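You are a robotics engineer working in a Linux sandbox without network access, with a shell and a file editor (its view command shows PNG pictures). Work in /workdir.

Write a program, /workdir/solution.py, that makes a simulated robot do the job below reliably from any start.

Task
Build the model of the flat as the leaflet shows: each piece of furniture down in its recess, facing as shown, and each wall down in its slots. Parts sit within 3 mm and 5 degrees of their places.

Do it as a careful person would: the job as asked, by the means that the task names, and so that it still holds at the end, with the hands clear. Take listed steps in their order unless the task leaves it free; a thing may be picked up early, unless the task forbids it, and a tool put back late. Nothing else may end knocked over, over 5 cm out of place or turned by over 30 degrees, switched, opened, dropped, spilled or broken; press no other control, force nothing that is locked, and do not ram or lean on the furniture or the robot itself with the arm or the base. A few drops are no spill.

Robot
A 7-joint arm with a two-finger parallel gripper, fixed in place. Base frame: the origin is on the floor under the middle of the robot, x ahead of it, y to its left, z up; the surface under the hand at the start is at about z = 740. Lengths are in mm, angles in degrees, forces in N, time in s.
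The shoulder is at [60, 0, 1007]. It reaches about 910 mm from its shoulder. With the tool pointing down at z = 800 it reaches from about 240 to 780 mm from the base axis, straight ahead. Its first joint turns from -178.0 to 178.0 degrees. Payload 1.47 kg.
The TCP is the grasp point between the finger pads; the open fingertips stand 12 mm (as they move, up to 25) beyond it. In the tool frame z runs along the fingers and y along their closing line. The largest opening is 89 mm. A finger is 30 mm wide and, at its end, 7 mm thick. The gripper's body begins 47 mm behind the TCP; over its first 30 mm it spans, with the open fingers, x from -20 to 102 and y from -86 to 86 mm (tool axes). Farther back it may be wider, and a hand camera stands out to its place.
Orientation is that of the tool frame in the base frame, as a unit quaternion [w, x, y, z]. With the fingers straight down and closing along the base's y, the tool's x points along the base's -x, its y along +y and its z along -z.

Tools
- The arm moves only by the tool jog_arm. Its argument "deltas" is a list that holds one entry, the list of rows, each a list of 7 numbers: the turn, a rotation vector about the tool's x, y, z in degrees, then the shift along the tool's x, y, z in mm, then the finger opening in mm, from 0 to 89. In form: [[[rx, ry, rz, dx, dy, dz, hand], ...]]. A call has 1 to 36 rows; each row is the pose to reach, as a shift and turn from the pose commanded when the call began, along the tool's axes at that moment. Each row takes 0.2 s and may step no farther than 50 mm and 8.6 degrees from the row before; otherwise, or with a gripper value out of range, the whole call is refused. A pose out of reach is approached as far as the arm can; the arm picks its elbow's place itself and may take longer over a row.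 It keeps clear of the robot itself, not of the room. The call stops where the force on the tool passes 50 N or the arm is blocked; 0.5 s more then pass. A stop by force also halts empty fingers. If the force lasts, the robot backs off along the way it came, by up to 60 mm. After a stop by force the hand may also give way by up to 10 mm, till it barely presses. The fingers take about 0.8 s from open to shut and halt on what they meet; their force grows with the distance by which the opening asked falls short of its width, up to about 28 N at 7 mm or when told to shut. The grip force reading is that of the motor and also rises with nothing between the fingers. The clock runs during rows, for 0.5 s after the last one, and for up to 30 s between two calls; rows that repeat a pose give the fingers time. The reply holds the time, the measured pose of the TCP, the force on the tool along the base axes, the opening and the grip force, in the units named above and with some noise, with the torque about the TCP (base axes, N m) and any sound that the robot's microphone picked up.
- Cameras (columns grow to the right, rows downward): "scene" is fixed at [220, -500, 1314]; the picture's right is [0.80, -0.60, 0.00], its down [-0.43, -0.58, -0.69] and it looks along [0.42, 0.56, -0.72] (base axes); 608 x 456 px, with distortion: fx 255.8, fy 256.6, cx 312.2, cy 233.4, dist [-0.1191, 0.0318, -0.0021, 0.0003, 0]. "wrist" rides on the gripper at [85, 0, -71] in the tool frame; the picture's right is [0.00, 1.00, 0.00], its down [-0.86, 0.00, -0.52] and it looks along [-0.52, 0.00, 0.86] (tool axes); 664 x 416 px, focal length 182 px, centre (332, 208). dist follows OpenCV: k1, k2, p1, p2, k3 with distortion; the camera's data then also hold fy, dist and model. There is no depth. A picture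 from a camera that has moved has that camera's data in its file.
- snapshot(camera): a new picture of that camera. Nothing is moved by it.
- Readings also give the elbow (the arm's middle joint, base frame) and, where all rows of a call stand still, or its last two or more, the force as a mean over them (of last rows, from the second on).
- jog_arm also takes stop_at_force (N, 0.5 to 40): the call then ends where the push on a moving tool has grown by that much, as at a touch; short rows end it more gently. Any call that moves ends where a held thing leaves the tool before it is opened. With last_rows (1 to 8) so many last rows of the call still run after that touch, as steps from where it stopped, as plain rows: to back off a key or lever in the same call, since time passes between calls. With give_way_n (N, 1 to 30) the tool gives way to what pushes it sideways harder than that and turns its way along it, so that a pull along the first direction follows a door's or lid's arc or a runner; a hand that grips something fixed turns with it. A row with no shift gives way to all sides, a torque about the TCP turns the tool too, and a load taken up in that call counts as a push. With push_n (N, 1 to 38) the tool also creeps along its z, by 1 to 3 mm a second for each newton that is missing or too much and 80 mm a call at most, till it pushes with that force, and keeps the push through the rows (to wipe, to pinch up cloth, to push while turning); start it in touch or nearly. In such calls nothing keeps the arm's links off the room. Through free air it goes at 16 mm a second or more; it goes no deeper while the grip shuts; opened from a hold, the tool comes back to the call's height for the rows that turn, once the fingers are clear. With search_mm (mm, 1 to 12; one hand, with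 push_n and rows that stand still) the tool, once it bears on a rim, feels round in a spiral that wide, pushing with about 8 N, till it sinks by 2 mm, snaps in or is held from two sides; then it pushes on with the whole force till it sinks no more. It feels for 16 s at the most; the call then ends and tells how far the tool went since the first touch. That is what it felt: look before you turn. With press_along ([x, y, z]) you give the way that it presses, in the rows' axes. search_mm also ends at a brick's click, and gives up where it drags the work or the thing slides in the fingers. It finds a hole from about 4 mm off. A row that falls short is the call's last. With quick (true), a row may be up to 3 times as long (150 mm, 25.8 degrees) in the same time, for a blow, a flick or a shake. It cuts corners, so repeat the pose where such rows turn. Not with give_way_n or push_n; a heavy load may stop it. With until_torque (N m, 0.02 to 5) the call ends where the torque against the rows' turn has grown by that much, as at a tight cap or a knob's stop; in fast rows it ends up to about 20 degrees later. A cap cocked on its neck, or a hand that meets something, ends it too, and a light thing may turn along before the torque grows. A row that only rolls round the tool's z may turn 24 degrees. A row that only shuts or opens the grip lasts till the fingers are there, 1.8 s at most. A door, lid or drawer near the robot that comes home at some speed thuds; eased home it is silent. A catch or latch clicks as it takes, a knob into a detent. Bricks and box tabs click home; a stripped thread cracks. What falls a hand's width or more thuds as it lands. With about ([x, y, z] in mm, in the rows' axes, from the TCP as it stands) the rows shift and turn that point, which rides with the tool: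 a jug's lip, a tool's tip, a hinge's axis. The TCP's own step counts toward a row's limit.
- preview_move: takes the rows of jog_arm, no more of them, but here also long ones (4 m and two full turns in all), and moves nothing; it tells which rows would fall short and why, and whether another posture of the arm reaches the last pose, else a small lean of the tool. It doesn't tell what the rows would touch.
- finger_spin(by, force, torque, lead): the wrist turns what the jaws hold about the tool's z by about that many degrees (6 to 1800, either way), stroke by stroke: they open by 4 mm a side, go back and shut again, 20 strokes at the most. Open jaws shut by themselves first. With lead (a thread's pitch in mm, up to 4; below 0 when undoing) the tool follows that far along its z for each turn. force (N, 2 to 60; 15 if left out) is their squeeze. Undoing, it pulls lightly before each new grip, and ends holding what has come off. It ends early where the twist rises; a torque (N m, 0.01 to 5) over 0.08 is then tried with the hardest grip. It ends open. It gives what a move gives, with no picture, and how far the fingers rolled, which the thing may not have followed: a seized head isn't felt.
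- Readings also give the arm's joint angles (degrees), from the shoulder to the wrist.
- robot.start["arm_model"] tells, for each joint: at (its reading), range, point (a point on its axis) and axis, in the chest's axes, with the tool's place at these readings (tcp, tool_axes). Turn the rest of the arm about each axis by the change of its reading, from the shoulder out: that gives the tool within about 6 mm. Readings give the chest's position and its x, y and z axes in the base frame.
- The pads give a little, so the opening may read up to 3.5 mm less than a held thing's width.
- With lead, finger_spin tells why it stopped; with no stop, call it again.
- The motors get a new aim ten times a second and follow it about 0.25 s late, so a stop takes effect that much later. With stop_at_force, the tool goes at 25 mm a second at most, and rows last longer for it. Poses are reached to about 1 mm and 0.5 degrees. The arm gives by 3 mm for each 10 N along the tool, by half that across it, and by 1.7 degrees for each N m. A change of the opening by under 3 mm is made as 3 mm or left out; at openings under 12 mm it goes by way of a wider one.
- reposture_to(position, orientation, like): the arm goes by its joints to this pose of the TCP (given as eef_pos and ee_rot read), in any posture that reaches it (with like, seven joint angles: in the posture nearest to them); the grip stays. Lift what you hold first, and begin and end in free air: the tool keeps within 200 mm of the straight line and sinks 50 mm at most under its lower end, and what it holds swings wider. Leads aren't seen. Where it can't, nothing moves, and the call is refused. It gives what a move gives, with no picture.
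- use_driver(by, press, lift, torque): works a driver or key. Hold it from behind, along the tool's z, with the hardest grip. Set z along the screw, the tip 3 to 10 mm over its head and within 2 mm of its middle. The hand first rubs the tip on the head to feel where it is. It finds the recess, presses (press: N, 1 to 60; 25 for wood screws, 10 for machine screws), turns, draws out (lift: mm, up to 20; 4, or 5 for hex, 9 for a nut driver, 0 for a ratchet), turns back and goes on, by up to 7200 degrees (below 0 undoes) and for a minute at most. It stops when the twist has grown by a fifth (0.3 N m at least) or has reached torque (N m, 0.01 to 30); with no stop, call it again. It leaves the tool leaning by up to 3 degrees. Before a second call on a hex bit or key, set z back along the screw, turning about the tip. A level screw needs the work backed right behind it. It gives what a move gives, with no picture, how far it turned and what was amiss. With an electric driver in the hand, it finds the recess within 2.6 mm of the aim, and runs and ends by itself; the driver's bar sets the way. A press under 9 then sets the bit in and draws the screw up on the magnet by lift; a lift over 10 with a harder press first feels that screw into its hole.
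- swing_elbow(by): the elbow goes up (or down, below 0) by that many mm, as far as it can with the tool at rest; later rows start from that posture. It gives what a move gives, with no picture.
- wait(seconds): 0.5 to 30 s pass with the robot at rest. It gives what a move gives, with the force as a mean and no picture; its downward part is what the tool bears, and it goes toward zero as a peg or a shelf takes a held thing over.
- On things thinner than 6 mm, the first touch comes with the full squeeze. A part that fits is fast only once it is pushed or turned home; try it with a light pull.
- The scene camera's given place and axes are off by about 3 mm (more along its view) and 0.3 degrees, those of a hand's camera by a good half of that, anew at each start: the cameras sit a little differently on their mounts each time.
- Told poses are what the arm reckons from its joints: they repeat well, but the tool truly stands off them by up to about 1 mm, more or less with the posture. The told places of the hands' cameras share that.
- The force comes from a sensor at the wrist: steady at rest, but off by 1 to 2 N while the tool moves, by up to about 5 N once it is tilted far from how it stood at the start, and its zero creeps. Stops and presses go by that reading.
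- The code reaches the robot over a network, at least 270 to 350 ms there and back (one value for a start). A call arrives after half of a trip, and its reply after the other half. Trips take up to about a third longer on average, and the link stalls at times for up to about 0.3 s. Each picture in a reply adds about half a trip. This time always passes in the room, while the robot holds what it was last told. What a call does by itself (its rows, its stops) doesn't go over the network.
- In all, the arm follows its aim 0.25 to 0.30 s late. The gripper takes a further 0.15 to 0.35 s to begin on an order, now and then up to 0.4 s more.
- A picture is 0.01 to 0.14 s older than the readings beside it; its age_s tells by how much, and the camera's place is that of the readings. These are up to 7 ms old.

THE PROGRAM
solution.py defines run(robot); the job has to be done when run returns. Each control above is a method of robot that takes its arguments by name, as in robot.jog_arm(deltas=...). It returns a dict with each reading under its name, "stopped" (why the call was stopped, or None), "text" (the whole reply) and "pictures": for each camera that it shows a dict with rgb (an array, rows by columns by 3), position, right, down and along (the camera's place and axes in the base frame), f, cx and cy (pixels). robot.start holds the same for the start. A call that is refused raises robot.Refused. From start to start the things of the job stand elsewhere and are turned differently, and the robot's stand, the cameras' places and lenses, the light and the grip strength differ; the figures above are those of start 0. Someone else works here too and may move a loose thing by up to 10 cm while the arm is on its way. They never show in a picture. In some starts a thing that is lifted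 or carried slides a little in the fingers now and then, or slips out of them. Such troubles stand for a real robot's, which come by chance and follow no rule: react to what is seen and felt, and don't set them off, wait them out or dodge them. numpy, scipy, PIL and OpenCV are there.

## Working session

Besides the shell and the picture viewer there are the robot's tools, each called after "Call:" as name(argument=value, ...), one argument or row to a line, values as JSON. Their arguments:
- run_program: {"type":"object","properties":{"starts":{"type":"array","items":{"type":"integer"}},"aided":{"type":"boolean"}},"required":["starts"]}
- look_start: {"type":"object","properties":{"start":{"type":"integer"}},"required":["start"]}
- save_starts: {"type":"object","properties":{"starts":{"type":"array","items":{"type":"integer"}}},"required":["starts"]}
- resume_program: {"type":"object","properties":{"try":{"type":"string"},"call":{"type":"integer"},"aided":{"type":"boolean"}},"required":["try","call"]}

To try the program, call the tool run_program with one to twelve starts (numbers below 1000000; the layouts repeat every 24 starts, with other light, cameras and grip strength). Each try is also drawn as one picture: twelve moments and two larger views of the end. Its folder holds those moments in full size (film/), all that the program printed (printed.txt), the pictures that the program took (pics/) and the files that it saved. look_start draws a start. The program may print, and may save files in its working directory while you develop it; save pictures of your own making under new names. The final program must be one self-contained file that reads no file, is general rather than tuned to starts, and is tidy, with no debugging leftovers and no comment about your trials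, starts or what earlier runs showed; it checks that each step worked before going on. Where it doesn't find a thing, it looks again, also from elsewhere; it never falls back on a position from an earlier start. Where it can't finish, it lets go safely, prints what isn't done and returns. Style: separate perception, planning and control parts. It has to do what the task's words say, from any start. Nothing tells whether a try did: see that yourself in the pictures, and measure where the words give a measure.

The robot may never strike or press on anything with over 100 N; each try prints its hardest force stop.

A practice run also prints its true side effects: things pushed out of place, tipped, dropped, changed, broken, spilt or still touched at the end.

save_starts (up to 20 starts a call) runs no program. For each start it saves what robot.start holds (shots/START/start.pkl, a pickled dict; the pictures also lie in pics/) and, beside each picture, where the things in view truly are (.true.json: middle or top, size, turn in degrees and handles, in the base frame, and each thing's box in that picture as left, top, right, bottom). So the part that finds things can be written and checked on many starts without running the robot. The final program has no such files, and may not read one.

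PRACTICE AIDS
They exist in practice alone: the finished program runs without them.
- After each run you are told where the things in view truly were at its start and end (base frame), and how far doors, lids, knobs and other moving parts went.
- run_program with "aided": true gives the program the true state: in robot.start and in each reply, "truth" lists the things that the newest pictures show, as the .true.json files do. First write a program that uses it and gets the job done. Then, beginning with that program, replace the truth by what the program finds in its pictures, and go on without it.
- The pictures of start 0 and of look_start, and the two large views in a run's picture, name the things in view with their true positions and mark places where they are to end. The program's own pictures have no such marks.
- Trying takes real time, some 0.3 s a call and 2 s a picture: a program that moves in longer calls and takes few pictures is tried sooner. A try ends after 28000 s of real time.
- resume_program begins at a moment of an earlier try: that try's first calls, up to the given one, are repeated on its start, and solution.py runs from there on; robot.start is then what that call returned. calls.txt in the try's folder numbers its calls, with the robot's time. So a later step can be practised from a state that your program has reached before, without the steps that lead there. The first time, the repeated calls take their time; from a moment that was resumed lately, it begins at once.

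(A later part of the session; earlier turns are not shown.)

View /tmp/m.png

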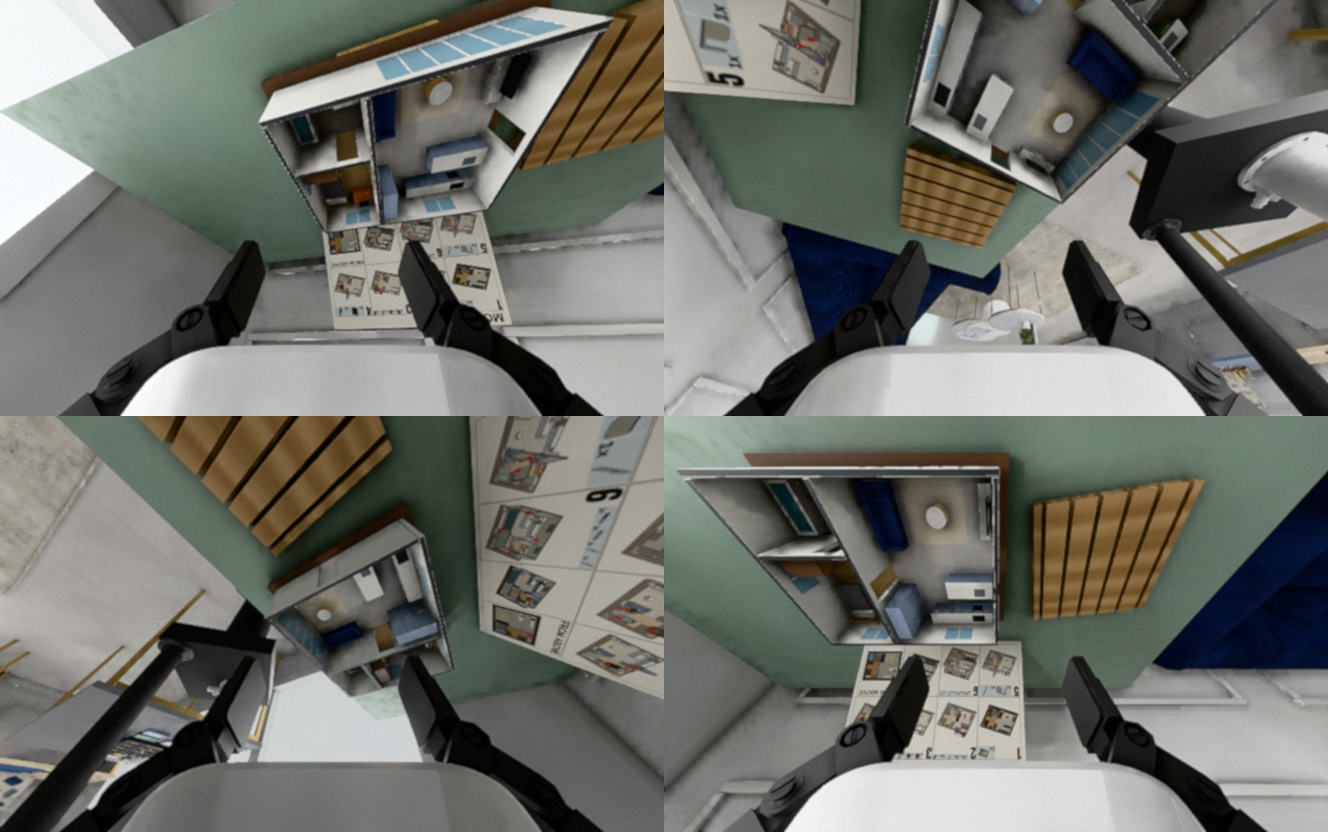

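Call:
run_program(
  starts=[116,117,118,119,120,121,122,123,124,125,126,136],
  aided=false,
)

```text
start 116: the program ran to its end; ended at 970 s after 514 calls; force stops 0; side effects: none; picture: runs/067_start116/film.png
truly, at the start (base frame, mm): model sofa middle [470.0, -388.0, 757.0], turned -110.0 degrees; model coffee table middle [301.0, -530.0, 751.0], turned -27.0 degrees; model tv unit middle [376.0, -579.0, 765.0], turned 145.0 degrees; model bed middle [332.0, -390.0, 760.0], turned 98.0 degrees; model bathtub middle [335.0, -461.0, 754.0], turned 10.0 degrees; model washstand middle [584.0, -372.0, 760.0], turned 126.0 degrees; model desk middle [554.0, -282.0, 765.0], turned -178.0 degrees; model kitchen island middle [724.0, -418.0, 761.0], turned 15.0 degrees; model kitchen counter middle [534.0, -372.0, 761.0], turned -88.0 degrees; model larder middle [355.0, -279.0, 783.0], turned 157.0 degrees; model wardrobe middle [561.0, -490.0, 781.0], turned -12.0 degrees; model long inner wall middle [558.0, 237.0, 798.0], turned 21.0 degrees; model short inner wall middle [572.0, 200.0, 798.0], turned 21.0 degrees; model entrance wall middle [529.0, 312.0, 798.0], turned 21.0 degrees; model side wall middle [544.0, 275.0, 798.0], turned 21.0 degrees; model back wall middle [501.0, 387.0, 798.0], turned 21.0 degrees
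truly, at the end (base frame, mm): model sofa middle [399.0, -60.0, 778.0], turned -180.0 degrees; model coffee table middle [398.0, 15.0, 773.0], turned -27.0 degrees; model tv unit middle [393.0, 87.0, 786.0], turned 0.0 degrees; model bed middle [544.0, -172.0, 781.0], turned -90.0 degrees; model bathtub middle [386.0, -180.0, 775.0], turned 0.0 degrees; model washstand middle [363.0, -110.0, 781.0], turned 90.0 degrees; model desk middle [572.0, -112.0, 786.0], turned -90.0 degrees; model kitchen island middle [509.0, 55.0, 782.0], turned 90.0 degrees; model kitchen counter middle [571.0, 35.0, 782.0], turned -90.0 degrees; model larder middle [548.0, -65.0, 804.0], turned -180.0 degrees; model wardrobe middle [448.0, -169.0, 802.0], turned 90.0 degrees; model long inner wall middle [468.0, -85.0, 805.0], turned 0.0 degrees; model short inner wall middle [428.0, -144.0, 805.0], turned -90.0 degrees; model entrance wall middle [469.0, 103.0, 805.0], turned 0.0 degrees; model side wall middle [469.0, -203.0, 805.0], turned -180.0 degrees; model back wall middle [591.0, -50.0, 805.0], turned -90.0 degrees
The flat is built.

start 117: the program ran to its end; ended at 1248 s after 657 calls; force stops 0; side effects: none; picture: runs/067_start117/film.png
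truly, at the start (base frame, mm): model sofa middle [431.0, 92.0, 757.0], turned 117.0 degrees; model coffee table middle [742.0, 214.0, 751.0], turned 154.0 degrees; model tv unit middle [683.0, -36.0, 765.0], turned -52.0 degrees; model bed middle [713.0, 281.0, 760.0], turned -51.0 degrees; model bathtub middle [562.0, 52.0, 754.0], turned 120.0 degrees; model washstand middle [720.0, 79.0, 760.0], turned -82.0 degrees; model desk middle [534.0, 151.0, 765.0], turned -178.0 degrees; model kitchen island middle [593.0, 234.0, 761.0], turned 166.0 degrees; model kitchen counter middle [798.0, 144.0, 761.0], turned -132.0 degrees; model larder middle [749.0, 397.0, 783.0], turned 44.0 degrees; model wardrobe middle [604.0, 432.0, 781.0], turned 170.0 degrees; model long inner wall middle [218.0, 627.0, 798.0], turned 64.0 degrees; model short inner wall middle [254.0, 610.0, 798.0], turned 64.0 degrees; model entrance wall middle [146.0, 662.0, 798.0], turned 64.0 degrees; model side wall middle [182.0, 645.0, 798.0], turned 64.0 degrees; model back wall middle [74.0, 697.0, 798.0], turned 64.0 degrees
truly, at the end (base frame, mm): model sofa middle [324.0, 311.0, 778.0], turned -135.0 degrees; model coffee table middle [271.0, 363.0, 773.0], turned 34.0 degrees; model tv unit middle [217.0, 411.0, 786.0], turned 45.0 degrees; model bed middle [506.0, 333.0, 781.0], turned -45.0 degrees; model bathtub middle [401.0, 216.0, 775.0], turned -135.0 degrees; model washstand middle [335.0, 250.0, 781.0], turned 135.0 degrees; model desk middle [484.0, 396.0, 786.0], turned -45.0 degrees; model kitchen island middle [320.0, 469.0, 782.0], turned 135.0 degrees; model kitchen counter middle [380.0, 499.0, 782.0], turned -45.0 degrees; model larder middle [434.0, 412.0,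 804.0], turned -135.0 degrees; model wardrobe middle [437.0, 268.0, 802.0], turned 135.0 degrees; model long inner wall middle [391.0, 342.0, 805.0], turned 45.0 degrees; model short inner wall middle [404.0, 272.0, 805.0], turned -45.0 degrees; model entrance wall middle [258.0, 474.0, 805.0], turned 45.0 degrees; model side wall middle [475.0, 258.0, 805.0], turned 45.0 degrees; model back wall middle [454.0, 453.0, 805.0], turned -45.0 degrees
Setback: the long inner wall doesn't sit well in the fingers
Setback: the side wall met something on its way down
Setback: the side wall met something on its way down
Setback: the back wall met something on its way down
Setback: the back wall doesn't sit well in the fingers
The flat is built.

start 118: the program ran to its end; ended at 1138 s after 653 calls; force stops 0; side effects: none; picture: runs/067_start118/film.png
truly, at the start (base frame, mm): model sofa middle [577.0, 191.0, 757.0], turned 38.0 degrees; model coffee table middle [740.0, 356.0, 751.0], turned 162.0 degrees; model tv unit middle [459.0, 145.0, 765.0], turned 28.0 degrees; model bed middle [527.0, -2.0, 760.0], turned -67.0 degrees; model bathtub middle [670.0, -6.0, 754.0], turned -162.0 degrees; model washstand middle [482.0, 86.0, 760.0], turned 112.0 degrees; model desk middle [590.0, -89.0, 765.0], turned 48.0 degrees; model kitchen island middle [656.0, 342.0, 761.0], turned -35.0 degrees; model kitchen counter middle [802.0, 255.0, 761.0], turned 55.0 degrees; model larder middle [734.0, 67.0, 783.0], turned -32.0 degrees; model wardrobe middle [550.0, 455.0, 781.0], turned -116.0 degrees; model long inner wall middle [221.0, 603.0, 798.0], turned 54.0 degrees; model short inner wall middle [253.0, 580.0, 798.0], turned 54.0 degrees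; model entrance wall middle [155.0, 650.0, 798.0], turned 54.0 degrees; model side wall middle [188.0, 626.0, 798.0], turned 54.0 degrees; model back wall middle [90.0, 696.0, 798.0], turned 54.0 degrees
truly, at the end (base frame, mm): model sofa middle [325.0, 311.0, 778.0], turned -135.0 degrees; model coffee table middle [270.0, 362.0, 773.0], turned -18.0 degrees; model tv unit middle [217.0, 411.0, 786.0], turned 45.0 degrees; model bed middle [506.0, 333.0, 781.0], turned -45.0 degrees; model bathtub middle [400.0, 217.0, 775.0], turned -135.0 degrees; model washstand middle [334.0, 250.0, 781.0], turned 135.0 degrees; model desk middle [484.0, 396.0, 786.0], turned -45.0 degrees; model kitchen island middle [320.0, 469.0, 782.0], turned 135.0 degrees; model kitchen counter middle [379.0, 500.0, 782.0], turned -45.0 degrees; model larder middle [434.0, 412.0, 804.0], turned -135.0 degrees; model wardrobe middle [437.0, 268.0, 802.0], turned 135.0 degrees; model long inner wall middle [391.0, 342.0, 805.0], turned 45.0 degrees; model short inner wall middle [405.0, 271.0, 805.0], turned -45.0 degrees; model entrance wall middle [258.0, 474.0, 805.0], turned 45.0 degrees; model side wall middle [475.0, 258.0, 805.0], turned 45.0 degrees; model back wall middle [453.0, 453.0, 805.0], turned -45.0 degrees
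Setback: the wardrobe has been moved
Setback: the wardrobe has been moved
Setback: the wardrobe has been moved
Setback: the wardrobe has been moved
Setback: the wardrobe has been moved
Setback: the wardrobe has been moved
Setback: the wardrobe has been moved
Setback: the wardrobe has been moved
Setback: the wardrobe has been moved
Setback: the wardrobe has been moved
Setback: the wardrobe has been moved
Setback: the wardrobe has been moved
Setback: the wardrobe has been moved
Setback: the wardrobe has been moved
Setback: the wardrobe has been moved
Setback: the wardrobe has been moved
The flat is built.

start 119: the program ran to its end; ended at 979 s after 535 calls; force stops 0; side effects: none; picture: runs/067_start119/film.png
truly, at the start (base frame, mm): model sofa middle [645.0, 4.0, 757.0], turned 92.0 degrees; model coffee table middle [544.0, -428.0, 751.0], turned -38.0 degrees; model tv unit middle [387.0, -229.0, 765.0], turned 70.0 degrees; model bed middle [365.0, -314.0, 760.0], turned -93.0 degrees; model bathtub middle [457.0, -461.0, 754.0], turned 163.0 degrees; model washstand middle [334.0, -153.0, 760.0], turned -173.0 degrees; model desk middle [715.0, -374.0, 765.0], turned -74.0 degrees; model kitchen island middle [549.0, -283.0, 761.0], turned 75.0 degrees; model kitchen counter middle [462.0, -297.0, 761.0], turned -81.0 degrees; model larder middle [530.0, -177.0, 783.0], turned -57.0 degrees; model wardrobe middle [668.0, -207.0, 781.0], turned -68.0 degrees; model long inner wall middle [459.0, 319.0, 798.0], turned -12.0 degrees; model short inner wall middle [451.0, 280.0, 798.0], turned -12.0 degrees; model entrance wall middle [477.0, 397.0, 798.0], turned -12.0 degrees; model side wall middle [468.0, 358.0, 798.0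], turned -12.0 degrees; model back wall middle [494.0, 475.0, 798.0], turned -12.0 degrees
truly, at the end (base frame, mm): model sofa middle [399.0, 40.0, 778.0], turned 180.0 degrees; model coffee table middle [398.0, 116.0, 773.0], turned 141.0 degrees; model tv unit middle [393.0, 187.0, 786.0], turned 0.0 degrees; model bed middle [543.0, -72.0, 781.0], turned -90.0 degrees; model bathtub middle [386.0, -80.0, 775.0], turned 180.0 degrees; model washstand middle [363.0, -10.0, 781.0], turned 90.0 degrees; model desk middle [572.0, -12.0, 786.0], turned -90.0 degrees; model kitchen island middle [508.0, 155.0, 782.0], turned 90.0 degrees; model kitchen counter middle [571.0, 135.0, 782.0], turned -90.0 degrees; model larder middle [548.0, 35.0, 804.0], turned 180.0 degrees; model wardrobe middle [448.0, -69.0, 802.0], turned 90.0 degrees; model long inner wall middle [468.0, 15.0, 805.0], turned 0.0 degrees; model short inner wall middle [428.0, -44.0, 805.0], turned -90.0 degrees; model entrance wall middle [468.0, 203.0, 805.0], turned 0.0 degrees; model side wall middle [468.0, -103.0, 805.0], turned 180.0 degrees; model back wall middle [591.0, 50.0, 805.0], turned -90.0 degrees
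The flat is built.

start 120: the program ran to its end; ended at 979 s after 515 calls; force stops 0; side effects: none; picture: runs/067_start120/film.png
truly, at the start (base frame, mm): model sofa middle [384.0, -235.0, 757.0], turned 16.0 degrees; model coffee table middle [380.0, -438.0, 751.0], turned 80.0 degrees; model tv unit middle [509.0, -488.0, 765.0], turned -95.0 degrees; model bed middle [377.0, -352.0, 760.0], turned 98.0 degrees; model bathtub middle [337.0, -87.0, 754.0], turned -92.0 degrees; model washstand middle [735.0, -418.0, 760.0], turned -16.0 degrees; model desk middle [652.0, -309.0, 765.0], turned -7.0 degrees; model kitchen island middle [557.0, -232.0, 761.0], turned -33.0 degrees; model kitchen counter middle [550.0, -329.0, 761.0], turned -161.0 degrees; model larder middle [753.0, -214.0, 783.0], turned -98.0 degrees; model wardrobe middle [720.0, -327.0, 781.0], turned 29.0 degrees; model long inner wall middle [580.0, 299.0, 798.0], turned 5.0 degrees; model short inner wall middle [583.0, 259.0, 798.0], turned 5.0 degrees; model entrance wall middle [573.0, 378.0, 798.0], turned 5.0 degrees; model side wall middle [577.0, 338.0, 798.0], turned 5.0 degrees; model back wall middle [567.0, 458.0, 798.0], turned 5.0 degrees
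truly, at the end (base frame, mm): model sofa middle [449.0, -10.0, 778.0], turned -180.0 degrees; model coffee table middle [448.0, 65.0, 773.0], turned 80.0 degrees; model tv unit middle [443.0, 137.0, 786.0], turned 0.0 degrees; model bed middle [593.0, -122.0, 781.0], turned -90.0 degrees; model bathtub middle [437.0, -130.0, 775.0], turned 0.0 degrees; model washstand middle [413.0, -60.0, 781.0], turned 90.0 degrees; model desk middle [622.0, -62.0, 786.0], turned -90.0 degrees; model kitchen island middle [558.0, 105.0, 782.0], turned 90.0 degrees; model kitchen counter middle [622.0, 85.0, 782.0], turned -90.0 degrees; model larder middle [598.0, -15.0, 804.0], turned -180.0 degrees; model wardrobe middle [498.0, -119.0, 802.0], turned 90.0 degrees; model long inner wall middle [519.0, -35.0, 805.0], turned 0.0 degrees; model short inner wall middle [478.0, -94.0, 805.0], turned -90.0 degrees; model entrance wall middle [519.0, 153.0, 805.0], turned 0.0 degrees; model side wall middle [519.0, -153.0, 805.0], turned -180.0 degrees; model back wall middle [641.0, 0.0, 805.0], turned -90.0 degrees
The flat is built.

start 121: the program ran to its end; ended at 1528 s after 771 calls; force stops 0; side effects: none; picture: runs/067_start121/film.png
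truly, at the start (base frame, mm): model sofa middle [305.0, 166.0, 757.0], turned 152.0 degrees; model coffee table middle [682.0, 117.0, 751.0], turned -157.0 degrees; model tv unit middle [441.0, 130.0, 765.0], turned -102.0 degrees; model bed middle [609.0, 36.0, 760.0], turned -16.0 degrees; model bathtub middle [510.0, -22.0, 754.0], turned 83.0 degrees; model washstand middle [699.0, 443.0, 760.0], turned -161.0 degrees; model desk middle [552.0, 138.0, 765.0], turned -121.0 degrees; model kitchen island middle [512.0, 270.0, 761.0], turned -145.0 degrees; model kitchen counter middle [709.0, 274.0, 761.0], turned -128.0 degrees; model larder middle [489.0, 513.0, 783.0], turned 91.0 degrees; model wardrobe middle [595.0, 324.0, 781.0], turned -170.0 degrees; model long inner wall middle [187.0, 651.0, 798.0], turned 33.0 degrees; model short inner wall middle [209.0, 618.0, 798.0], turned 33.0 degrees; model entrance wall middle [144.0, 719.0, 798.0], turned 33.0 degrees; model side wall middle [165.0, 685.0, 798.0], turned 33.0 degrees; model back wall middle [100.0, 786.0, 798.0], turned 33.0 degrees
truly, at the end (base frame, mm): model sofa middle [290.0, 346.0, 778.0], turned -135.0 degrees; model coffee table middle [236.0, 398.0, 773.0], turned -148.0 degrees; model tv unit middle [181.0, 446.0, 786.0], turned 45.0 degrees; model bed middle [471.0, 368.0, 781.0], turned -45.0 degrees; model bathtub middle [365.0, 251.0, 775.0], turned -135.0 degrees; model washstand middle [300.0, 285.0, 781.0], turned 135.0 degrees; model desk middle [448.0, 431.0, 786.0], turned -45.0 degrees; model kitchen island middle [285.0, 504.0, 782.0], turned 135.0 degrees; model kitchen counter middle [344.0, 535.0, 782.0], turned -45.0 degrees; model larder middle [399.0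, 448.0, 804.0], turned -135.0 degrees; model wardrobe middle [401.0, 303.0, 802.0], turned 135.0 degrees; model long inner wall middle [356.0, 377.0, 805.0], turned 45.0 degrees; model short inner wall middle [369.0, 307.0, 805.0], turned -45.0 degrees; model entrance wall middle [223.0, 510.0, 805.0], turned 45.0 degrees; model side wall middle [439.0, 293.0, 805.0], turned -135.0 degrees; model back wall middle [418.0, 488.0, 805.0], turned 135.0 degrees
Setback: the part slipped out of the fingers
Setback: the kitchen counter has been moved
Setback: the part slipped out of the fingers
Setback: the washstand isn't where it was
Setback: the part slipped out of the fingers
Setback: the part slipped out of the fingers
Setback: the short inner wall met something on its way down
Setback: the short inner wall met something on its way down
Setback: the back wall doesn't sit well in the fingers
Setback: the part slipped out of the fingers
The flat is built.

start 122: the program ran to its end; ended at 961 s after 522 calls; force stops 0; side effects: none; picture: runs/067_start122/film.png
truly, at the start (base frame, mm): model sofa middle [505.0, 155.0, 757.0], turned -161.0 degrees; model coffee table middle [800.0, 180.0, 751.0], turned 140.0 degrees; model tv unit middle [597.0, 45.0, 765.0], turned -79.0 degrees; model bed middle [422.0, 72.0, 760.0], turned -86.0 degrees; model bathtub middle [623.0, -97.0, 754.0], turned 1.0 degrees; model washstand middle [721.0, 272.0, 760.0], turned -167.0 degrees; model desk middle [510.0, 5.0, 765.0], turned -78.0 degrees; model kitchen island middle [657.0, 362.0, 761.0], turned 117.0 degrees; model kitchen counter middle [655.0, 104.0, 761.0], turned 152.0 degrees; model larder middle [720.0, 403.0, 783.0], turned 150.0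 degrees; model wardrobe middle [595.0, 199.0, 781.0], turned -87.0 degrees; model long inner wall middle [176.0, 549.0, 798.0], turned 48.0 degrees; model short inner wall middle [206.0, 523.0, 798.0], turned 48.0 degrees; model entrance wall middle [117.0, 603.0, 798.0], turned 48.0 degrees; model side wall middle [146.0, 576.0, 798.0], turned 48.0 degrees; model back wall middle [57.0, 656.0, 798.0], turned 48.0 degrees
truly, at the end (base frame, mm): model sofa middle [325.0, 311.0, 778.0], turned -135.0 degrees; model coffee table middle [271.0, 363.0, 773.0], turned -40.0 degrees; model tv unit middle [217.0, 410.0, 786.0], turned 45.0 degrees; model bed middle [506.0, 333.0, 781.0], turned -45.0 degrees; model bathtub middle [400.0, 217.0, 775.0], turned 45.0 degrees; model washstand middle [335.0, 250.0, 781.0], turned 135.0 degrees; model desk middle [484.0, 396.0, 786.0], turned -45.0 degrees; model kitchen island middle [320.0, 469.0, 782.0], turned 135.0 degrees; model kitchen counter middle [379.0, 500.0, 782.0], turned -45.0 degrees; model larder middle [434.0, 412.0, 804.0], turned -135.0 degrees; model wardrobe middle [437.0, 268.0, 802.0], turned 135.0 degrees; model long inner wall middle [391.0, 342.0, 805.0], turned 45.0 degrees; model short inner wall middle [405.0, 271.0, 805.0], turned -45.0 degrees; model entrance wall middle [258.0, 474.0, 805.0], turned 45.0 degrees; model side wall middle [475.0, 258.0, 805.0], turned 45.0 degrees; model back wall middle [453.0, 454.0, 805.0], turned 135.0 degrees
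The flat is built.

start 123: the program ran to its end; ended at 961 s after 505 calls; force stops 0; side effects: none; picture: runs/067_start123/film.png
truly, at the start (base frame, mm): model sofa middle [390.0, -229.0, 757.0], turned 12.0 degrees; model coffee table middle [599.0, -449.0, 751.0], turned 95.0 degrees; model tv unit middle [403.0, -502.0, 765.0], turned 164.0 degrees; model bed middle [304.0, -493.0, 760.0], turned 60.0 degrees; model bathtub middle [460.0, -375.0, 754.0], turned -9.0 degrees; model washstand middle [625.0, -250.0, 760.0], turned 107.0 degrees; model desk middle [364.0, -401.0, 765.0], turned -114.0 degrees; model kitchen island middle [523.0, -248.0, 761.0], turned 153.0 degrees; model kitchen counter middle [292.0, -319.0, 761.0], turned -74.0 degrees; model larder middle [606.0, -378.0, 783.0], turned 14.0 degrees; model wardrobe middle [693.0, -322.0, 781.0], turned -64.0 degrees; model long inner wall middle [488.0, 270.0, 798.0], turned 2.0 degrees; model short inner wall middle [489.0, 230.0, 798.0], turned 2.0 degrees; model entrance wall middle [486.0, 350.0, 798.0], turned 2.0 degrees; model side wall middle [487.0, 310.0, 798.0], turned 2.0 degrees; model back wall middle [483.0, 430.0, 798.0], turned 2.0 degrees
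truly, at the end (base frame, mm): model sofa middle [399.0, -10.0, 778.0], turned 180.0 degrees; model coffee table middle [398.0, 65.0, 773.0], turned -85.0 degrees; model tv unit middle [393.0, 137.0, 786.0], turned 0.0 degrees; model bed middle [543.0, -122.0, 781.0], turned -90.0 degrees; model bathtub middle [386.0, -130.0, 775.0], turned 180.0 degrees; model washstand middle [363.0, -60.0, 781.0], turned 90.0 degrees; model desk middle [572.0, -62.0, 786.0], turned -90.0 degrees; model kitchen island middle [508.0, 105.0, 782.0], turned 90.0 degrees; model kitchen counter middle [571.0, 85.0, 782.0], turned -90.0 degrees; model larder middle [548.0, -15.0, 804.0], turned 180.0 degrees; model wardrobe middle [448.0, -119.0, 802.0], turned 90.0 degrees; model long inner wall middle [468.0, -35.0, 805.0], turned 0.0 degrees; model short inner wall middle [428.0, -94.0, 805.0], turned -90.0 degrees; model entrance wall middle [468.0, 153.0, 805.0], turned 0.0 degrees; model side wall middle [468.0, -153.0, 805.0], turned 0.0 degrees; model back wall middle [591.0, 0.0, 805.0], turned 90.0 degrees
The flat is built.

start 124: the program ran to its end; ended at 1088 s after 558 calls; force stops 0; side effects: none; picture: runs/067_start124/film.png
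truly, at the start (base frame, mm): model sofa middle [453.0, 158.0, 757.0], turned -9.0 degrees; model coffee table middle [599.0, 37.0, 751.0], turned -144.0 degrees; model tv unit middle [337.0, 205.0, 765.0], turned 149.0 degrees; model bed middle [608.0, 168.0, 760.0], turned -25.0 degrees; model bathtub middle [695.0, 11.0, 754.0], turned -156.0 degrees; model washstand middle [660.0, 413.0, 760.0], turned 159.0 degrees; model desk middle [482.0, 50.0, 765.0], turned 146.0 degrees; model kitchen island middle [515.0, 223.0, 761.0], turned 119.0 degrees; model kitchen counter middle [607.0, 318.0, 761.0], turned -92.0 degrees; model larder middle [730.0, 134.0, 783.0], turned -21.0 degrees; model wardrobe middle [537.0, 83.0, 781.0], turned -165.0 degrees; model long inner wall middle [201.0, 640.0, 798.0], turned 42.0 degrees; model short inner wall middle [228.0, 610.0, 798.0], turned 42.0 degrees; model entrance wall middle [147.0, 700.0, 798.0], turned 42.0 degrees; model side wall middle [174.0, 670.0, 798.0], turned 42.0 degrees; model back wall middle [94.0, 759.0, 798.0], turned 42.0 degrees
truly, at the end (base frame, mm): model sofa middle [325.0, 381.0, 778.0], turned -135.0 degrees; model coffee table middle [271.0, 434.0, 773.0], turned -26.0 degrees; model tv unit middle [217.0, 481.0, 786.0], turned 45.0 degrees; model bed middle [506.0, 404.0, 781.0], turned -45.0 degrees; model bathtub middle [401.0, 287.0, 775.0], turned -135.0 degrees; model washstand middle [335.0, 321.0, 781.0], turned 135.0 degrees; model desk middle [484.0, 467.0, 786.0], turned -45.0 degrees; model kitchen island middle [321.0, 540.0, 782.0], turned 135.0 degrees; model kitchen counter middle [380.0, 570.0, 782.0], turned -45.0 degrees; model larder middle [434.0, 483.0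, 804.0], turned -135.0 degrees; model wardrobe middle [437.0, 338.0, 802.0], turned 135.0 degrees; model long inner wall middle [392.0, 412.0, 805.0], turned 45.0 degrees; model short inner wall middle [404.0, 342.0, 805.0], turned -45.0 degrees; model entrance wall middle [258.0, 546.0, 805.0], turned 45.0 degrees; model side wall middle [475.0, 329.0, 805.0], turned -135.0 degrees; model back wall middle [453.0, 524.0, 805.0], turned -45.0 degrees
Setback: the part slipped out of the fingers
The flat is built.

start 125: the program ran to its end; ended at 968 s after 524 calls; force stops 0; side effects: none; picture: runs/067_start125/film.png
truly, at the start (base frame, mm): model sofa middle [370.0, -189.0, 757.0], turned -113.0 degrees; model coffee table middle [278.0, -143.0, 751.0], turned 141.0 degrees; model tv unit middle [295.0, -18.0, 765.0], turned -101.0 degrees; model bed middle [475.0, -324.0, 760.0], turned -83.0 degrees; model bathtub middle [498.0, -236.0, 754.0], turned -153.0 degrees; model washstand middle [303.0, -333.0, 760.0], turned 21.0 degrees; model desk middle [626.0, -413.0, 765.0], turned -39.0 degrees; model kitchen island middle [496.0, -167.0, 761.0], turned 3.0 degrees; model kitchen counter middle [652.0, -257.0, 761.0], turned -147.0 degrees; model larder middle [444.0, -504.0, 783.0], turned -150.0 degrees; model wardrobe middle [342.0, -427.0, 781.0], turned -55.0 degrees; model long inner wall middle [515.0, 339.0, 798.0], turned 18.0 degrees; model short inner wall middle [527.0, 301.0, 798.0], turned 18.0 degrees; model entrance wall middle [490.0, 415.0, 798.0], turned 18.0 degrees; model side wall middle [502.0, 377.0, 798.0], turned 18.0 degrees; model back wall middle [466.0, 491.0, 798.0], turned 18.0 degrees
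truly, at the end (base frame, mm): model sofa middle [399.0, 40.0, 778.0], turned -180.0 degrees; model coffee table middle [398.0, 115.0, 773.0], turned -39.0 degrees; model tv unit middle [394.0, 187.0, 786.0], turned 0.0 degrees; model bed middle [543.0, -72.0, 781.0], turned -90.0 degrees; model bathtub middle [386.0, -80.0, 775.0], turned 0.0 degrees; model washstand middle [364.0, -10.0, 781.0], turned 90.0 degrees; model desk middle [572.0, -12.0, 786.0], turned -90.0 degrees; model kitchen island middle [508.0, 155.0, 782.0], turned 90.0 degrees; model kitchen counter middle [572.0, 135.0, 782.0], turned -90.0 degrees; model larder middle [548.0, 35.0, 804.0], turned -180.0 degrees; model wardrobe middle [448.0, -69.0, 802.0], turned 90.0 degrees; model long inner wall middle [468.0, 15.0, 805.0], turned 0.0 degrees; model short inner wall middle [428.0, -44.0, 805.0], turned -90.0 degrees; model entrance wall middle [468.0, 203.0, 805.0], turned 0.0 degrees; model side wall middle [468.0, -103.0, 805.0], turned 0.0 degrees; model back wall middle [591.0, 50.0, 805.0], turned 90.0 degrees
The flat is built.

start 126: the program ran to its end; ended at 948 s after 507 calls; force stops 0; side effects: none; picture: runs/067_start126/film.png
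truly, at the start (base frame, mm): model sofa middle [447.0, 157.0, 757.0], turned 35.0 degrees; model coffee table middle [611.0, 441.0, 751.0], turned -67.0 degrees; model tv unit middle [502.0, 106.0, 765.0], turned 144.0 degrees; model bed middle [583.0, 361.0, 760.0], turned 134.0 degrees; model bathtub middle [583.0, 12.0, 754.0], turned 45.0 degrees; model washstand middle [574.0, 120.0, 760.0], turned -130.0 degrees; model desk middle [689.0, 220.0, 765.0], turned -171.0 degrees; model kitchen island middle [690.0, -9.0, 761.0], turned -60.0 degrees; model kitchen counter middle [578.0, 217.0, 761.0], turned -40.0 degrees; model larder middle [675.0, 346.0, 783.0], turned -91.0 degrees; model wardrobe middle [661.0, 84.0, 781.0], turned -137.0 degrees; model long inner wall middle [150.0, 618.0, 798.0], turned 44.0 degrees; model short inner wall middle [177.0, 589.0, 798.0], turned 44.0 degrees; model entrance wall middle [95.0, 676.0, 798.0], turned 44.0 degrees; model side wall middle [122.0, 647.0, 798.0], turned 44.0 degrees; model back wall middle [39.0, 734.0, 798.0], turned 44.0 degrees
truly, at the end (base frame, mm): model sofa middle [325.0, 381.0, 778.0], turned -135.0 degrees; model coffee table middle [271.0, 433.0, 773.0], turned -37.0 degrees; model tv unit middle [217.0, 481.0, 786.0], turned 45.0 degrees; model bed middle [506.0, 404.0, 781.0], turned -45.0 degrees; model bathtub middle [401.0, 287.0, 775.0], turned -135.0 degrees; model washstand middle [335.0, 321.0, 781.0], turned 135.0 degrees; model desk middle [484.0, 467.0, 786.0], turned -45.0 degrees; model kitchen island middle [320.0, 540.0, 782.0], turned 135.0 degrees; model kitchen counter middle [380.0, 570.0, 782.0], turned -45.0 degrees; model larder middle [434.0, 483.0,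 804.0], turned -135.0 degrees; model wardrobe middle [437.0, 339.0, 802.0], turned 135.0 degrees; model long inner wall middle [391.0, 412.0, 805.0], turned 45.0 degrees; model short inner wall middle [405.0, 342.0, 805.0], turned -45.0 degrees; model entrance wall middle [258.0, 545.0, 805.0], turned 45.0 degrees; model side wall middle [475.0, 329.0, 805.0], turned 45.0 degrees; model back wall middle [453.0, 524.0, 805.0], turned -45.0 degrees
Setback: the bed has been moved
The flat is built.

start 136: the program ran to its end; ended at 1268 s after 699 calls; force stops 0; side effects: none; picture: runs/067_start136/film.png
truly, at the start (base frame, mm): model sofa middle [426.0, -346.0, 757.0], turned -139.0 degrees; model coffee table middle [619.0, -436.0, 751.0], turned 50.0 degrees; model tv unit middle [345.0, -451.0, 765.0], turned -9.0 degrees; model bed middle [461.0, -527.0, 760.0], turned -84.0 degrees; model bathtub middle [325.0, -367.0, 754.0], turned -33.0 degrees; model washstand middle [552.0, -471.0, 760.0], turned -122.0 degrees; model desk middle [444.0, -265.0, 765.0], turned 179.0 degrees; model kitchen island middle [568.0, -252.0, 761.0], turned 70.0 degrees; model kitchen counter middle [761.0, -291.0, 761.0], turned 160.0 degrees; model larder middle [581.0, -334.0, 783.0], turned 160.0 degrees; model wardrobe middle [552.0, -399.0, 781.0], turned -173.0 degrees; model long inner wall middle [510.0, 299.0, 798.0], turned -1.0 degrees; model short inner wall middle [509.0, 259.0, 798.0], turned -1.0 degrees; model entrance wall middle [511.0, 379.0, 798.0], turned -1.0 degrees; model side wall middle [510.0, 339.0, 798.0], turned -1.0 degrees; model back wall middle [512.0, 459.0, 798.0], turned -1.0 degrees
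truly, at the end (base frame, mm): model sofa middle [399.0, -10.0, 778.0], turned -180.0 degrees; model coffee table middle [398.0, 65.0, 773.0], turned 50.0 degrees; model tv unit middle [393.0, 137.0, 786.0], turned 0.0 degrees; model bed middle [543.0, -122.0, 781.0], turned -90.0 degrees; model bathtub middle [386.0, -131.0, 775.0], turned 180.0 degrees; model washstand middle [363.0, -60.0, 781.0], turned 90.0 degrees; model desk middle [572.0, -62.0, 786.0], turned -89.0 degrees; model kitchen island middle [508.0, 105.0, 782.0], turned 90.0 degrees; model kitchen counter middle [571.0, 85.0, 782.0], turned -90.0 degrees; model larder middle [548.0, -15.0, 804.0], turned -180.0 degrees; model wardrobe middle [448.0, -119.0, 802.0], turned 90.0 degrees; model long inner wall middle [468.0, -35.0, 805.0], turned 0.0 degrees; model short inner wall middle [428.0, -94.0, 805.0], turned -90.0 degrees; model entrance wall middle [468.0, 153.0, 805.0], turned 0.0 degrees; model side wall middle [468.0, -153.0, 805.0], turned 0.0 degrees; model back wall middle [591.0, 0.0, 805.0], turned 90.0 degrees
Setback: the part slipped out of the fingers
Setback: the bathtub has been moved
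Setback: the side wall doesn't go in
The flat is built.
```

```bash
cd /workdir; grep -n "^ATTEMPTS\|^SEARCHES\|ATTEMPTS, \|HOVER =" src/*.py; sed -n 290,322p src/g_job.py; sed -n 60,116p src/b_parts.py; awk '{print $1,$2,$4}' runs/067_start118/calls.txt | sed -n '48,260p' | awk '{printf "%s:%s:%s ", $1,$2,substr($3,1,4)}'
```

```text
src/g_job.py:296:ATTEMPTS, SEARCHES = 16, 3
src/g_job.py:297:HOVER = 8.0


# ======================================================================================
# The job: handling the parts
# ======================================================================================

ATTEMPTS, SEARCHES = 16, 3
HOVER = 8.0
NUDGES = [(0, 0), (0, 0), (1.5, 0), (-1.5, 0), (0, 1.2), (0, -1.2), (3, 0), (-3, 0)]


class Builder(Scout):
    """Takes the parts one by one and seats them."""

    def __init__(self, arm):
        super().__init__(arm)
        self.move, self.origin, self.setbacks, self.give_ups = None, None, 0, Counter()

    def come_over(self, move):
        """Brings the open fingers over the part, looking at it on the way. Gives the views."""
        arm, scene, part = self.arm, self.scene, move.part
        high = first_look(move, scene.loose[part], scene.plate[2, 3] + 125)
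        if high is None or not self.travel(high, scene.unsure()):
            self.blame(move, f"there is no way to the {part.name}")
        views = [self.look()]
        self.check_surroundings(views[0])
        self.sight(part, views)
        arm.ask = move.opening
        hover = move.hover(scene.loose[part], move.opening)
        if not (self.travel(hover) if part.is_wall else arm.lower(hover)):
            self.blame(move, f"the hand met something over the {part.name}")
        arm.set_opening(move.opening)
        views.append(self.look())

    @property
    def depth(self):
        """How far it stands in the plate."""
        return TAB if self.is_wall else RECESS_DEPTH

    @property
    def is_wall(self):
        return isinstance(self.shape, Wall)

    @property
    def is_round(self):
        return isinstance(self.shape, Drum)

    def seats(self):
        """The poses on the plate in which it faces as shown."""
        x, y, yaw = self.place
        return [shift(x, y, -self.depth) @ turn(z=yaw + more) for more in self.turns]


TAB = 12.0
RECESS_DEPTH = 6.3
PARTS = [
    Part("kitchen counter", cabinet("blue", 120, 24, 41.4, 2, paint=[
        ("black", -45, -19, -9, 9, 41, 41.4), ("black", -40, -20, -12, -11, 13, 32)]), (-85, 103, 0)),
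    Part("kitchen island", cabinet("blue", 80, 32, 41.4, 2, paint=[
        ("grey", 8, 28, -12, 4, 41, 41.4)]), (-105, 40, 180)),
    Part("tv unit", cabinet("pale", 70, 16, 24, more=[("black", -23.5, 23.5, 2, 5, 25, 50)]),
         (-137, -75, 90)),
    Part("coffee table", Drum(14, 23, "yellow", "white"), (-65, -70, 0), tuple(range(0, 360, 15))),
    Part("sofa", cabinet("navy", 88, 34, 23.5, more=[
        ("navy", -44, 44, 8, 17, 23.5, 33.3), ("navy", -44, -36.5, -17, 8, 23.5, 30.2),
        ("navy", 36.5, 44, -17, 8, 23.5, 30.2)]), (10, -69, -90)),
    Part("desk", cabinet("orange", 38, 22, 34, more=[("black", -11, 11, 4, 7, 34.3, 49.5)]),
         (62, 104, 0)),
    Part("washstand", cabinet("green", 34, 20, 39.4, 2, paint=[("grey", -9, 9, -6, 6, 39, 39.4)]),
         (60, -105, 180), handles=((-8.5, 31), (8.5, 31))),
    Part("bathtub", Shape([
        ("white", -33, 33, -15, 15, 0, 16.5), ("white", -33, 33, -15, -11, 16.5, 28),
        ("white", -33, 33, 11, 15, 16.5, 28), ("white", -33, -29, -11, 11, 16.5, 28),
        ("white", 29, 33, -11, 11, 16.5, 28)], [("teal", -29.2, 29.2, -11.2, 11.2, 15.5, 27.8)]),
         (130, -82, 90), (0, 180)),
    Part("bed", cabinet("oak", 46, 80, 20, more=[
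        ("oak", -23, 23, 37, 40, 20, 40), ("grey", -21.5, 21.5, -38.5, 20.5, 20, 27),
        ("white", -21.5, 21.5, 20.5, 35, 20, 26)]), (122, 75, 0)),
    Part("wardrobe", cabinet("brown", 52, 24, 82), (119, -20, 180), handles=((-13, 46.5), (13, 46.5))),
    Part("larder", cabinet("blue", 70, 24, 86), (15, 80, -90),
         handles=((-23.3, 46), (0, 46), (23.3, 46))),
    Part("long inner wall", Wall(238, [(-107, -8), (46, 107)], door=(2, 36)), (35, 0, 90)),
    Part("short inner wall", Wall(110, [(-53, -43), (1, 47)], door=(-39, -7)), (94, -40, 0)),
    Part("side wall", Wall(238, [(-100, 100)], windows=[(-24, 24, 48, 86)]), (153, 0, 90), (0, 180)),
    Part("entrance wall", Wall(238, [(-107, -36), (24, 107)], door=(-28, 16)), (-153, 0, 90)),
    Part("balcony wall", Wall(312, [(-140, -5), (30, 120)], windows=[(-135, 15, 22, 90)]), (0, -123, 0)),
    Part("back wall", Wall(312, [(-130, 130)], windows=[(-106, -54, 58, 90), (54, 106, 58, 90)]),
         (0, 123, 0), (0, 180)),
]
FURNITURE = [part for part in PARTS if not part.is_wall]
48:91.2:jog_ 49:91.5:snap 50:124.1:repo 51:125.1:jog_ 52:125.5:snap 53:130.0:jog_ 54:130.3:snap 55:133.5:jog_ 56:135.6:jog_ 57:135.9:snap 58:138.0:jog_ 59:138.4:snap 60:141.1:jog_ 61:145.3:repo 62:147.2:jog_ 63:147.6:snap 64:149.4:jog_ 65:151.4:jog_ 66:151.8:snap 67:153.8:jog_ 68:157.8:jog_ 69:159.7:jog_ 70:161.5:jog_ 71:164.0:jog_ 72:164.4:snap 73:170.4:repo 74:171.5:jog_ 75:171.8:snap 76:174.0:repo 77:175.0:jog_ 78:175.3:snap 79:177.5:jog_ 80:177.8:snap 81:179.9:repo 82:181.0:jog_ 83:181.4:snap 84:183.6:repo 85:184.7:jog_ 86:185.1:snap 87:187.1:repo 88:188.2:jog_ 89:188.6:snap 90:190.9:repo 91:192.0:jog_ 92:192.4:snap 93:194.6:repo 94:195.7:jog_ 95:196.0:snap 96:198.0:repo 97:199.1:jog_ 98:199.5:snap 99:201.7:repo 100:202.8:jog_ 101:203.2:snap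 102:205.2:repo 103:206.3:jog_ 104:206.7:snap 105:209.5:repo 106:210.5:jog_ 107:210.9:snap 108:213.3:repo 109:214.4:jog_ 110:214.7:snap 111:216.8:repo 112:217.8:jog_ 113:218.2:snap 114:220.3:repo 115:222.1:jog_ 116:222.5:snap 117:224.8:repo 118:225.9:jog_ 119:226.3:snap 120:229.2:repo 121:231.1:jog_ 122:231.4:snap 123:233.4:repo 124:234.7:jog_ 125:235.0:snap 126:237.3:repo 127:238.3:jog_ 128:238.7:snap 129:240.8:repo 130:241.8:jog_ 131:242.2:snap 132:244.2:repo 133:245.3:jog_ 134:245.6:snap 135:247.9:repo 136:249.1:jog_ 137:249.4:snap 138:251.6:repo 139:252.7:jog_ 140:253.1:snap 141:255.8:repo 142:256.9:jog_ 143:257.2:snap 144:259.5:repo 145:260.6:jog_ 146:260.9:snap 147:263.1:repo 148:264.2:jog_ 149:264.5:snap 150:266.6:repo 151:268.4:jog_ 152:268.7:snap 153:271.0:repo 154:272.0:jog_ 155:272.4:snap 156:275.3:repo 157:277.1:jog_ 158:277.4:snap 159:279.6:repo 160:280.7:jog_ 161:281.1:snap 162:283.4:repo 163:284.4:jog_ 164:284.8:snap 165:286.9:repo 166:287.9:jog_ 167:288.3:snap 168:290.4:repo 169:291.4:jog_ 170:291.8:snap 171:294.0:repo 172:295.1:jog_ 173:295.4:snap 174:297.6:repo 175:298.7:jog_ 176:299.1:snap 177:301.1:repo 178:302.2:jog_ 179:302.6:snap 180:304.8:repo 181:305.9:jog_ 182:306.2:snap 183:308.3:repo 184:309.4:jog_ 185:309.8:snap 186:311.9:jog_ 187:312.2:snap 188:314.3:repo 189:315.4:jog_ 190:315.7:snap 191:318.6:repo 192:320.5:jog_ 193:320.8:snap 194:322.9:repo 195:323.9:jog_ 196:324.3:snap 197:326.6:repo 198:327.6:jog_ 199:328.0:snap 200:330.2:repo 201:331.3:jog_ 202:331.6:snap 203:333.7:repo 204:334.7:jog_ 205:335.1:snap 206:337.4:repo 207:338.5:jog_ 208:338.8:snap 209:341.1:repo 210:342.1:jog_ 211:342.5:snap 212:344.6:repo 213:345.6:jog_ 214:346.0:snap 215:348.8:repo 216:349.9:jog_ 217:350.2:snap 218:354.3:jog_ 219:354.7:snap 220:358.2:jog_ 221:360.3:jog_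 222:360.7:snap 223:362.8:jog_ 224:363.1:snap 225:365.1:jog_ 226:367.9:repo 227:370.0:jog_ 228:370.3:snap 229:372.1:jog_ 230:374.2:jog_ 231:374.6:snap 232:376.6:jog_ 233:380.4:jog_ 234:382.1:jog_ 235:384.2:jog_ 236:386.5:jog_ 237:386.9:snap 238:391.4:repo 239:392.4:jog_ 240:392.8:snap 241:397.5:jog_ 242:399.5:jog_ 243:399.9:snap 244:402.1:jog_ 245:405.0:jog_ 246:405.4:snap 247:407.4:jog_ 248:407.8:snap 249:410.1:jog_ 250:413.9:repo 251:415.6:jog_ 252:416.0:snap 253:417.7:jog_ 254:419.8:jog_ 255:420.1:snap 256:422.1:jog_ 257:425.9:jog_ 258:427.8:jog_ 259:429.4:jog_ 260:431.9:jog_ 
```

View /workdir/runs/067_start118/film.png

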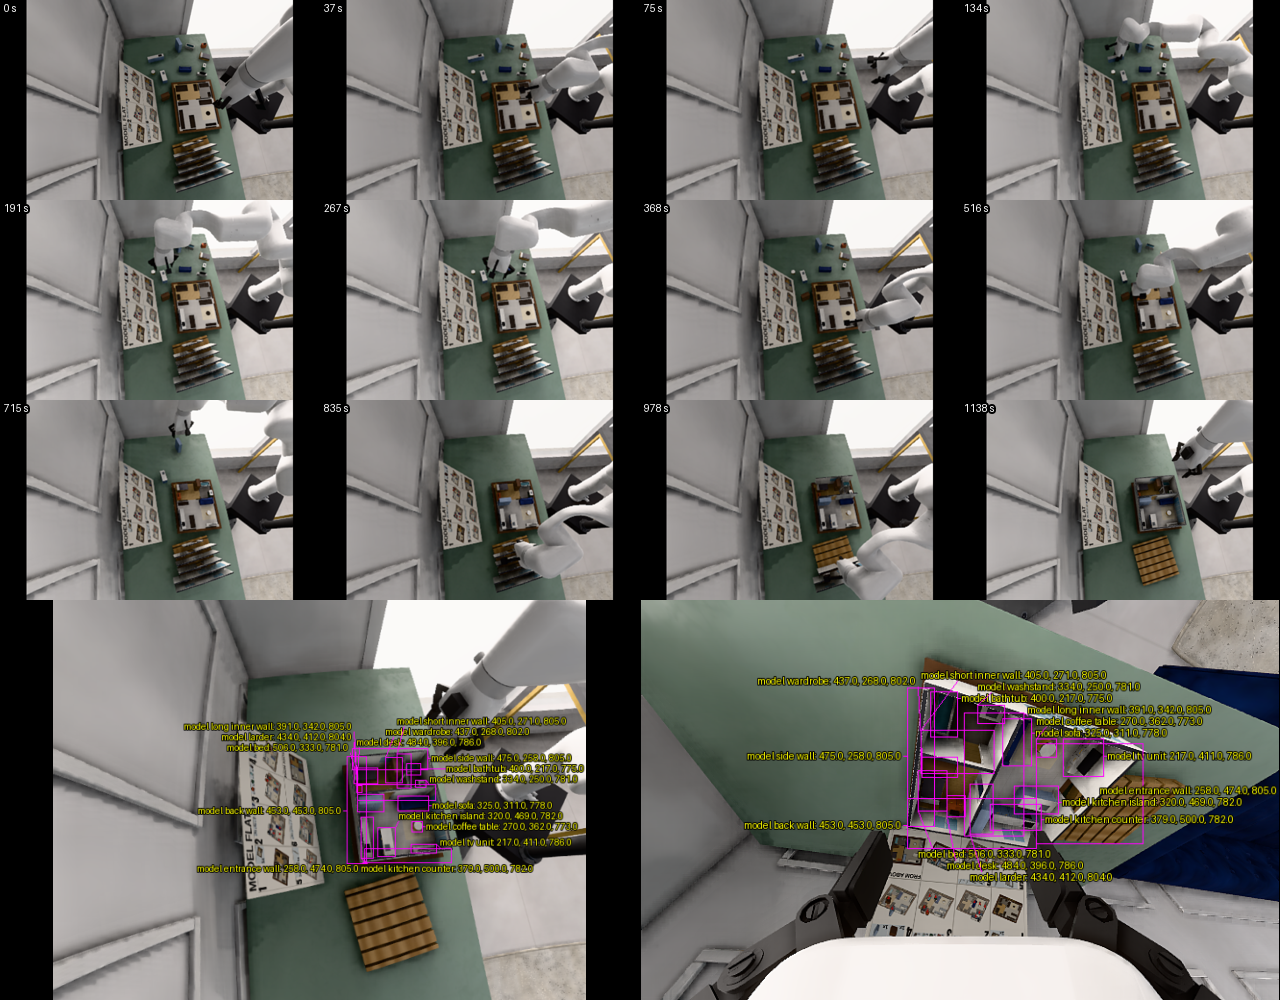

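```bash
cd /workdir; ls runs/067_start118/pics | grep wrist.png | sort -n | sed -n 15,26p | tr '\n' ' '; python - <<'E'
import cv2,numpy as np,glob,os
fs=sorted(glob.glob('runs/067_start118/pics/*wrist.png'),key=lambda f:int(os.path.basename(f).split('_')[0]))[18:22]
print(fs)
ims=[cv2.imread(f) for f in fs]
cv2.imwrite('/tmp/m.png',np.vstack([np.hstack(ims[:2]),np.hstack(ims[2:])]))
E
grep -n "sight(\|check_surroundings" src/*.py; for f in runs/*/log.txt; do grep TROUBLE $f | uniq -c | awk -v f=$f '$1>=3{print f, $0}'; done | cut -c1-150
```

```text
062_wrist.png 066_wrist.png 068_wrist.png 072_wrist.png 074_wrist.png 079_wrist.png 083_wrist.png 090_wrist.png 094_wrist.png 097_wrist.png 099_wrist.png 103_wrist.png ['runs/067_start118/pics/074_wrist.png', 'runs/067_start118/pics/079_wrist.png', 'runs/067_start118/pics/083_wrist.png', 'runs/067_start118/pics/090_wrist.png']
src/g_job.py:216:    def sight(self, part, views):
src/g_job.py:240:    def check_surroundings(self, view):
src/g_job.py:276:            self.sight(part, [view])
src/g_job.py:315:        self.check_surroundings(views[0])
src/g_job.py:316:        self.sight(part, views)
src/g_job.py:323:        self.check_surroundings(views[1])
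src/g_job.py:324:        self.sight(part, views)
src/g_job.py:478:            self.check_surroundings(view)
runs/019_start0/log.txt       3 TROUBLE the balcony wall doesn't sit well in the fingers
runs/019_start1/log.txt       3 TROUBLE the larder has been moved
runs/020_start1/log.txt      10 TROUBLE the fingers missed the washstand
runs/020_start1/log.txt       7 TROUBLE the arm stopped on its way: it found no way there; nothing moved
runs/020_start1/log.txt       9 TROUBLE the back wall can't be reached
runs/020_start2/log.txt       3 TROUBLE the long inner wall isn't quite where it was
runs/020_start2/log.txt       6 TROUBLE the long inner wall isn't quite where it was
runs/020_start2/log.txt      10 TROUBLE the short inner wall isn't quite where it was
runs/020_start2/log.txt       3 TROUBLE the plate isn't where it was
runs/020_start3/log.txt       7 TROUBLE the plate isn't where it was
runs/020_start4/log.txt      10 TROUBLE the short inner wall isn't quite where it was
runs/021_start17/log.txt      10 TROUBLE the wardrobe has been moved
runs/021_start17/log.txt       9 TROUBLE the long inner wall isn't to be found
runs/021_start17/log.txt       9 TROUBLE the entrance wall can't be reached
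runs/021_start9/log.txt       3 TROUBLE the part slipped out of the fingers
runs/021_start9/log.txt       9 TROUBLE the long inner wall isn't to be found
runs/024_start15/log.txt       5 TROUBLE the long inner wall doesn't sit well in the fingers
runs/024_start15/log.txt      12 TROUBLE the balcony wall doesn't sit well in the fingers
runs/024_start21/log.txt       4 TROUBLE the coffee table doesn't go in
runs/024_start5/log.txt      11 TROUBLE the bed can't be reached
runs/025_start2/log.txt      10 TROUBLE the tv unit can't be reached
runs/025_start2/log.txt      10 TROUBLE the coffee table can't be reached
runs/025_start4/log.txt      10 TROUBLE the tv unit can't be reached
runs/025_start4/log.txt       3 TROUBLE the coffee table isn't to be found
runs/025_start4/log.txt       3 TROUBLE the sofa isn't to be found
runs/025_start4/log.txt       3 TROUBLE dropped on purpose
runs/025_start4/log.txt      11 TROUBLE the hand met something over the wardrobe
runs/025_start4/log.txt       3 TROUBLE the larder isn't to be found
runs/025_start4/log.txt      12 TROUBLE the tv unit can't be reached
runs/025_start4/log.txt      12 TROUBLE the hand met something at the wardrobe
runs/026_start6/log.txt       8 TROUBLE the sofa met something on its way down
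runs/026_start6/log.txt       3 TROUBLE the larder isn't to be found
runs/026_start8/log.txt       7 TROUBLE dropped on purpose
runs/026_start8/log.txt       3 TROUBLE the larder can't be reached
runs/026_start8/log.txt       4 TROUBLE the long inner wall met something on its way down
runs/026_start8/log.txt       4 TROUBLE the long inner wall met something on its way down
runs/026_start8/log.txt       3 TROUBLE the long inner wall met something on its way down
runs/027_start51/log.txt       5 TROUBLE the part slipped out of the fingers
runs/027_start51/log.txt       3 TROUBLE the back wall doesn't sit well in the fingers
runs/027_start53/log.txt       3 TROUBLE the back wall doesn't sit well in the fingers
runs/039_start49/log.txt       3 TROUBLE the balcony wall can't be reached
runs/040_start49/log.txt       3 TROUBLE the back wall can't be reached
runs/043_start79/log.txt       3 TROUBLE the part slipped out of the fingers
runs/046_start53/log.txt       6 TROUBLE the side wall can't be reached
runs/047_start55/log.txt       3 TROUBLE the entrance wall can't be reached
runs/048_start55/log.txt       7 TROUBLE the back wall can't be reached
runs/049_start83/log.txt       3 TROUBLE the part slipped out of the fingers
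runs/049_start85/log.txt       3 TROUBLE the part slipped out of the fingers
runs/049_start85/log.txt       3 TROUBLE the back wall can't be reached
runs/054_start55/log.txt       3 TROUBLE the back wall can't be reached
runs/055_start55/log.txt       6 TROUBLE the fingers missed the back wall
runs/056_start53/log.txt      15 TROUBLE there is no way to the rack
runs/060_start55/log.txt      12 TROUBLE the arm stopped on its way: out of reach
runs/061_start55/log.txt       3 TROUBLE the back wall isn't to be found
runs/066_start112/log.txt       3 TROUBLE the kitchen counter can't be reached
```

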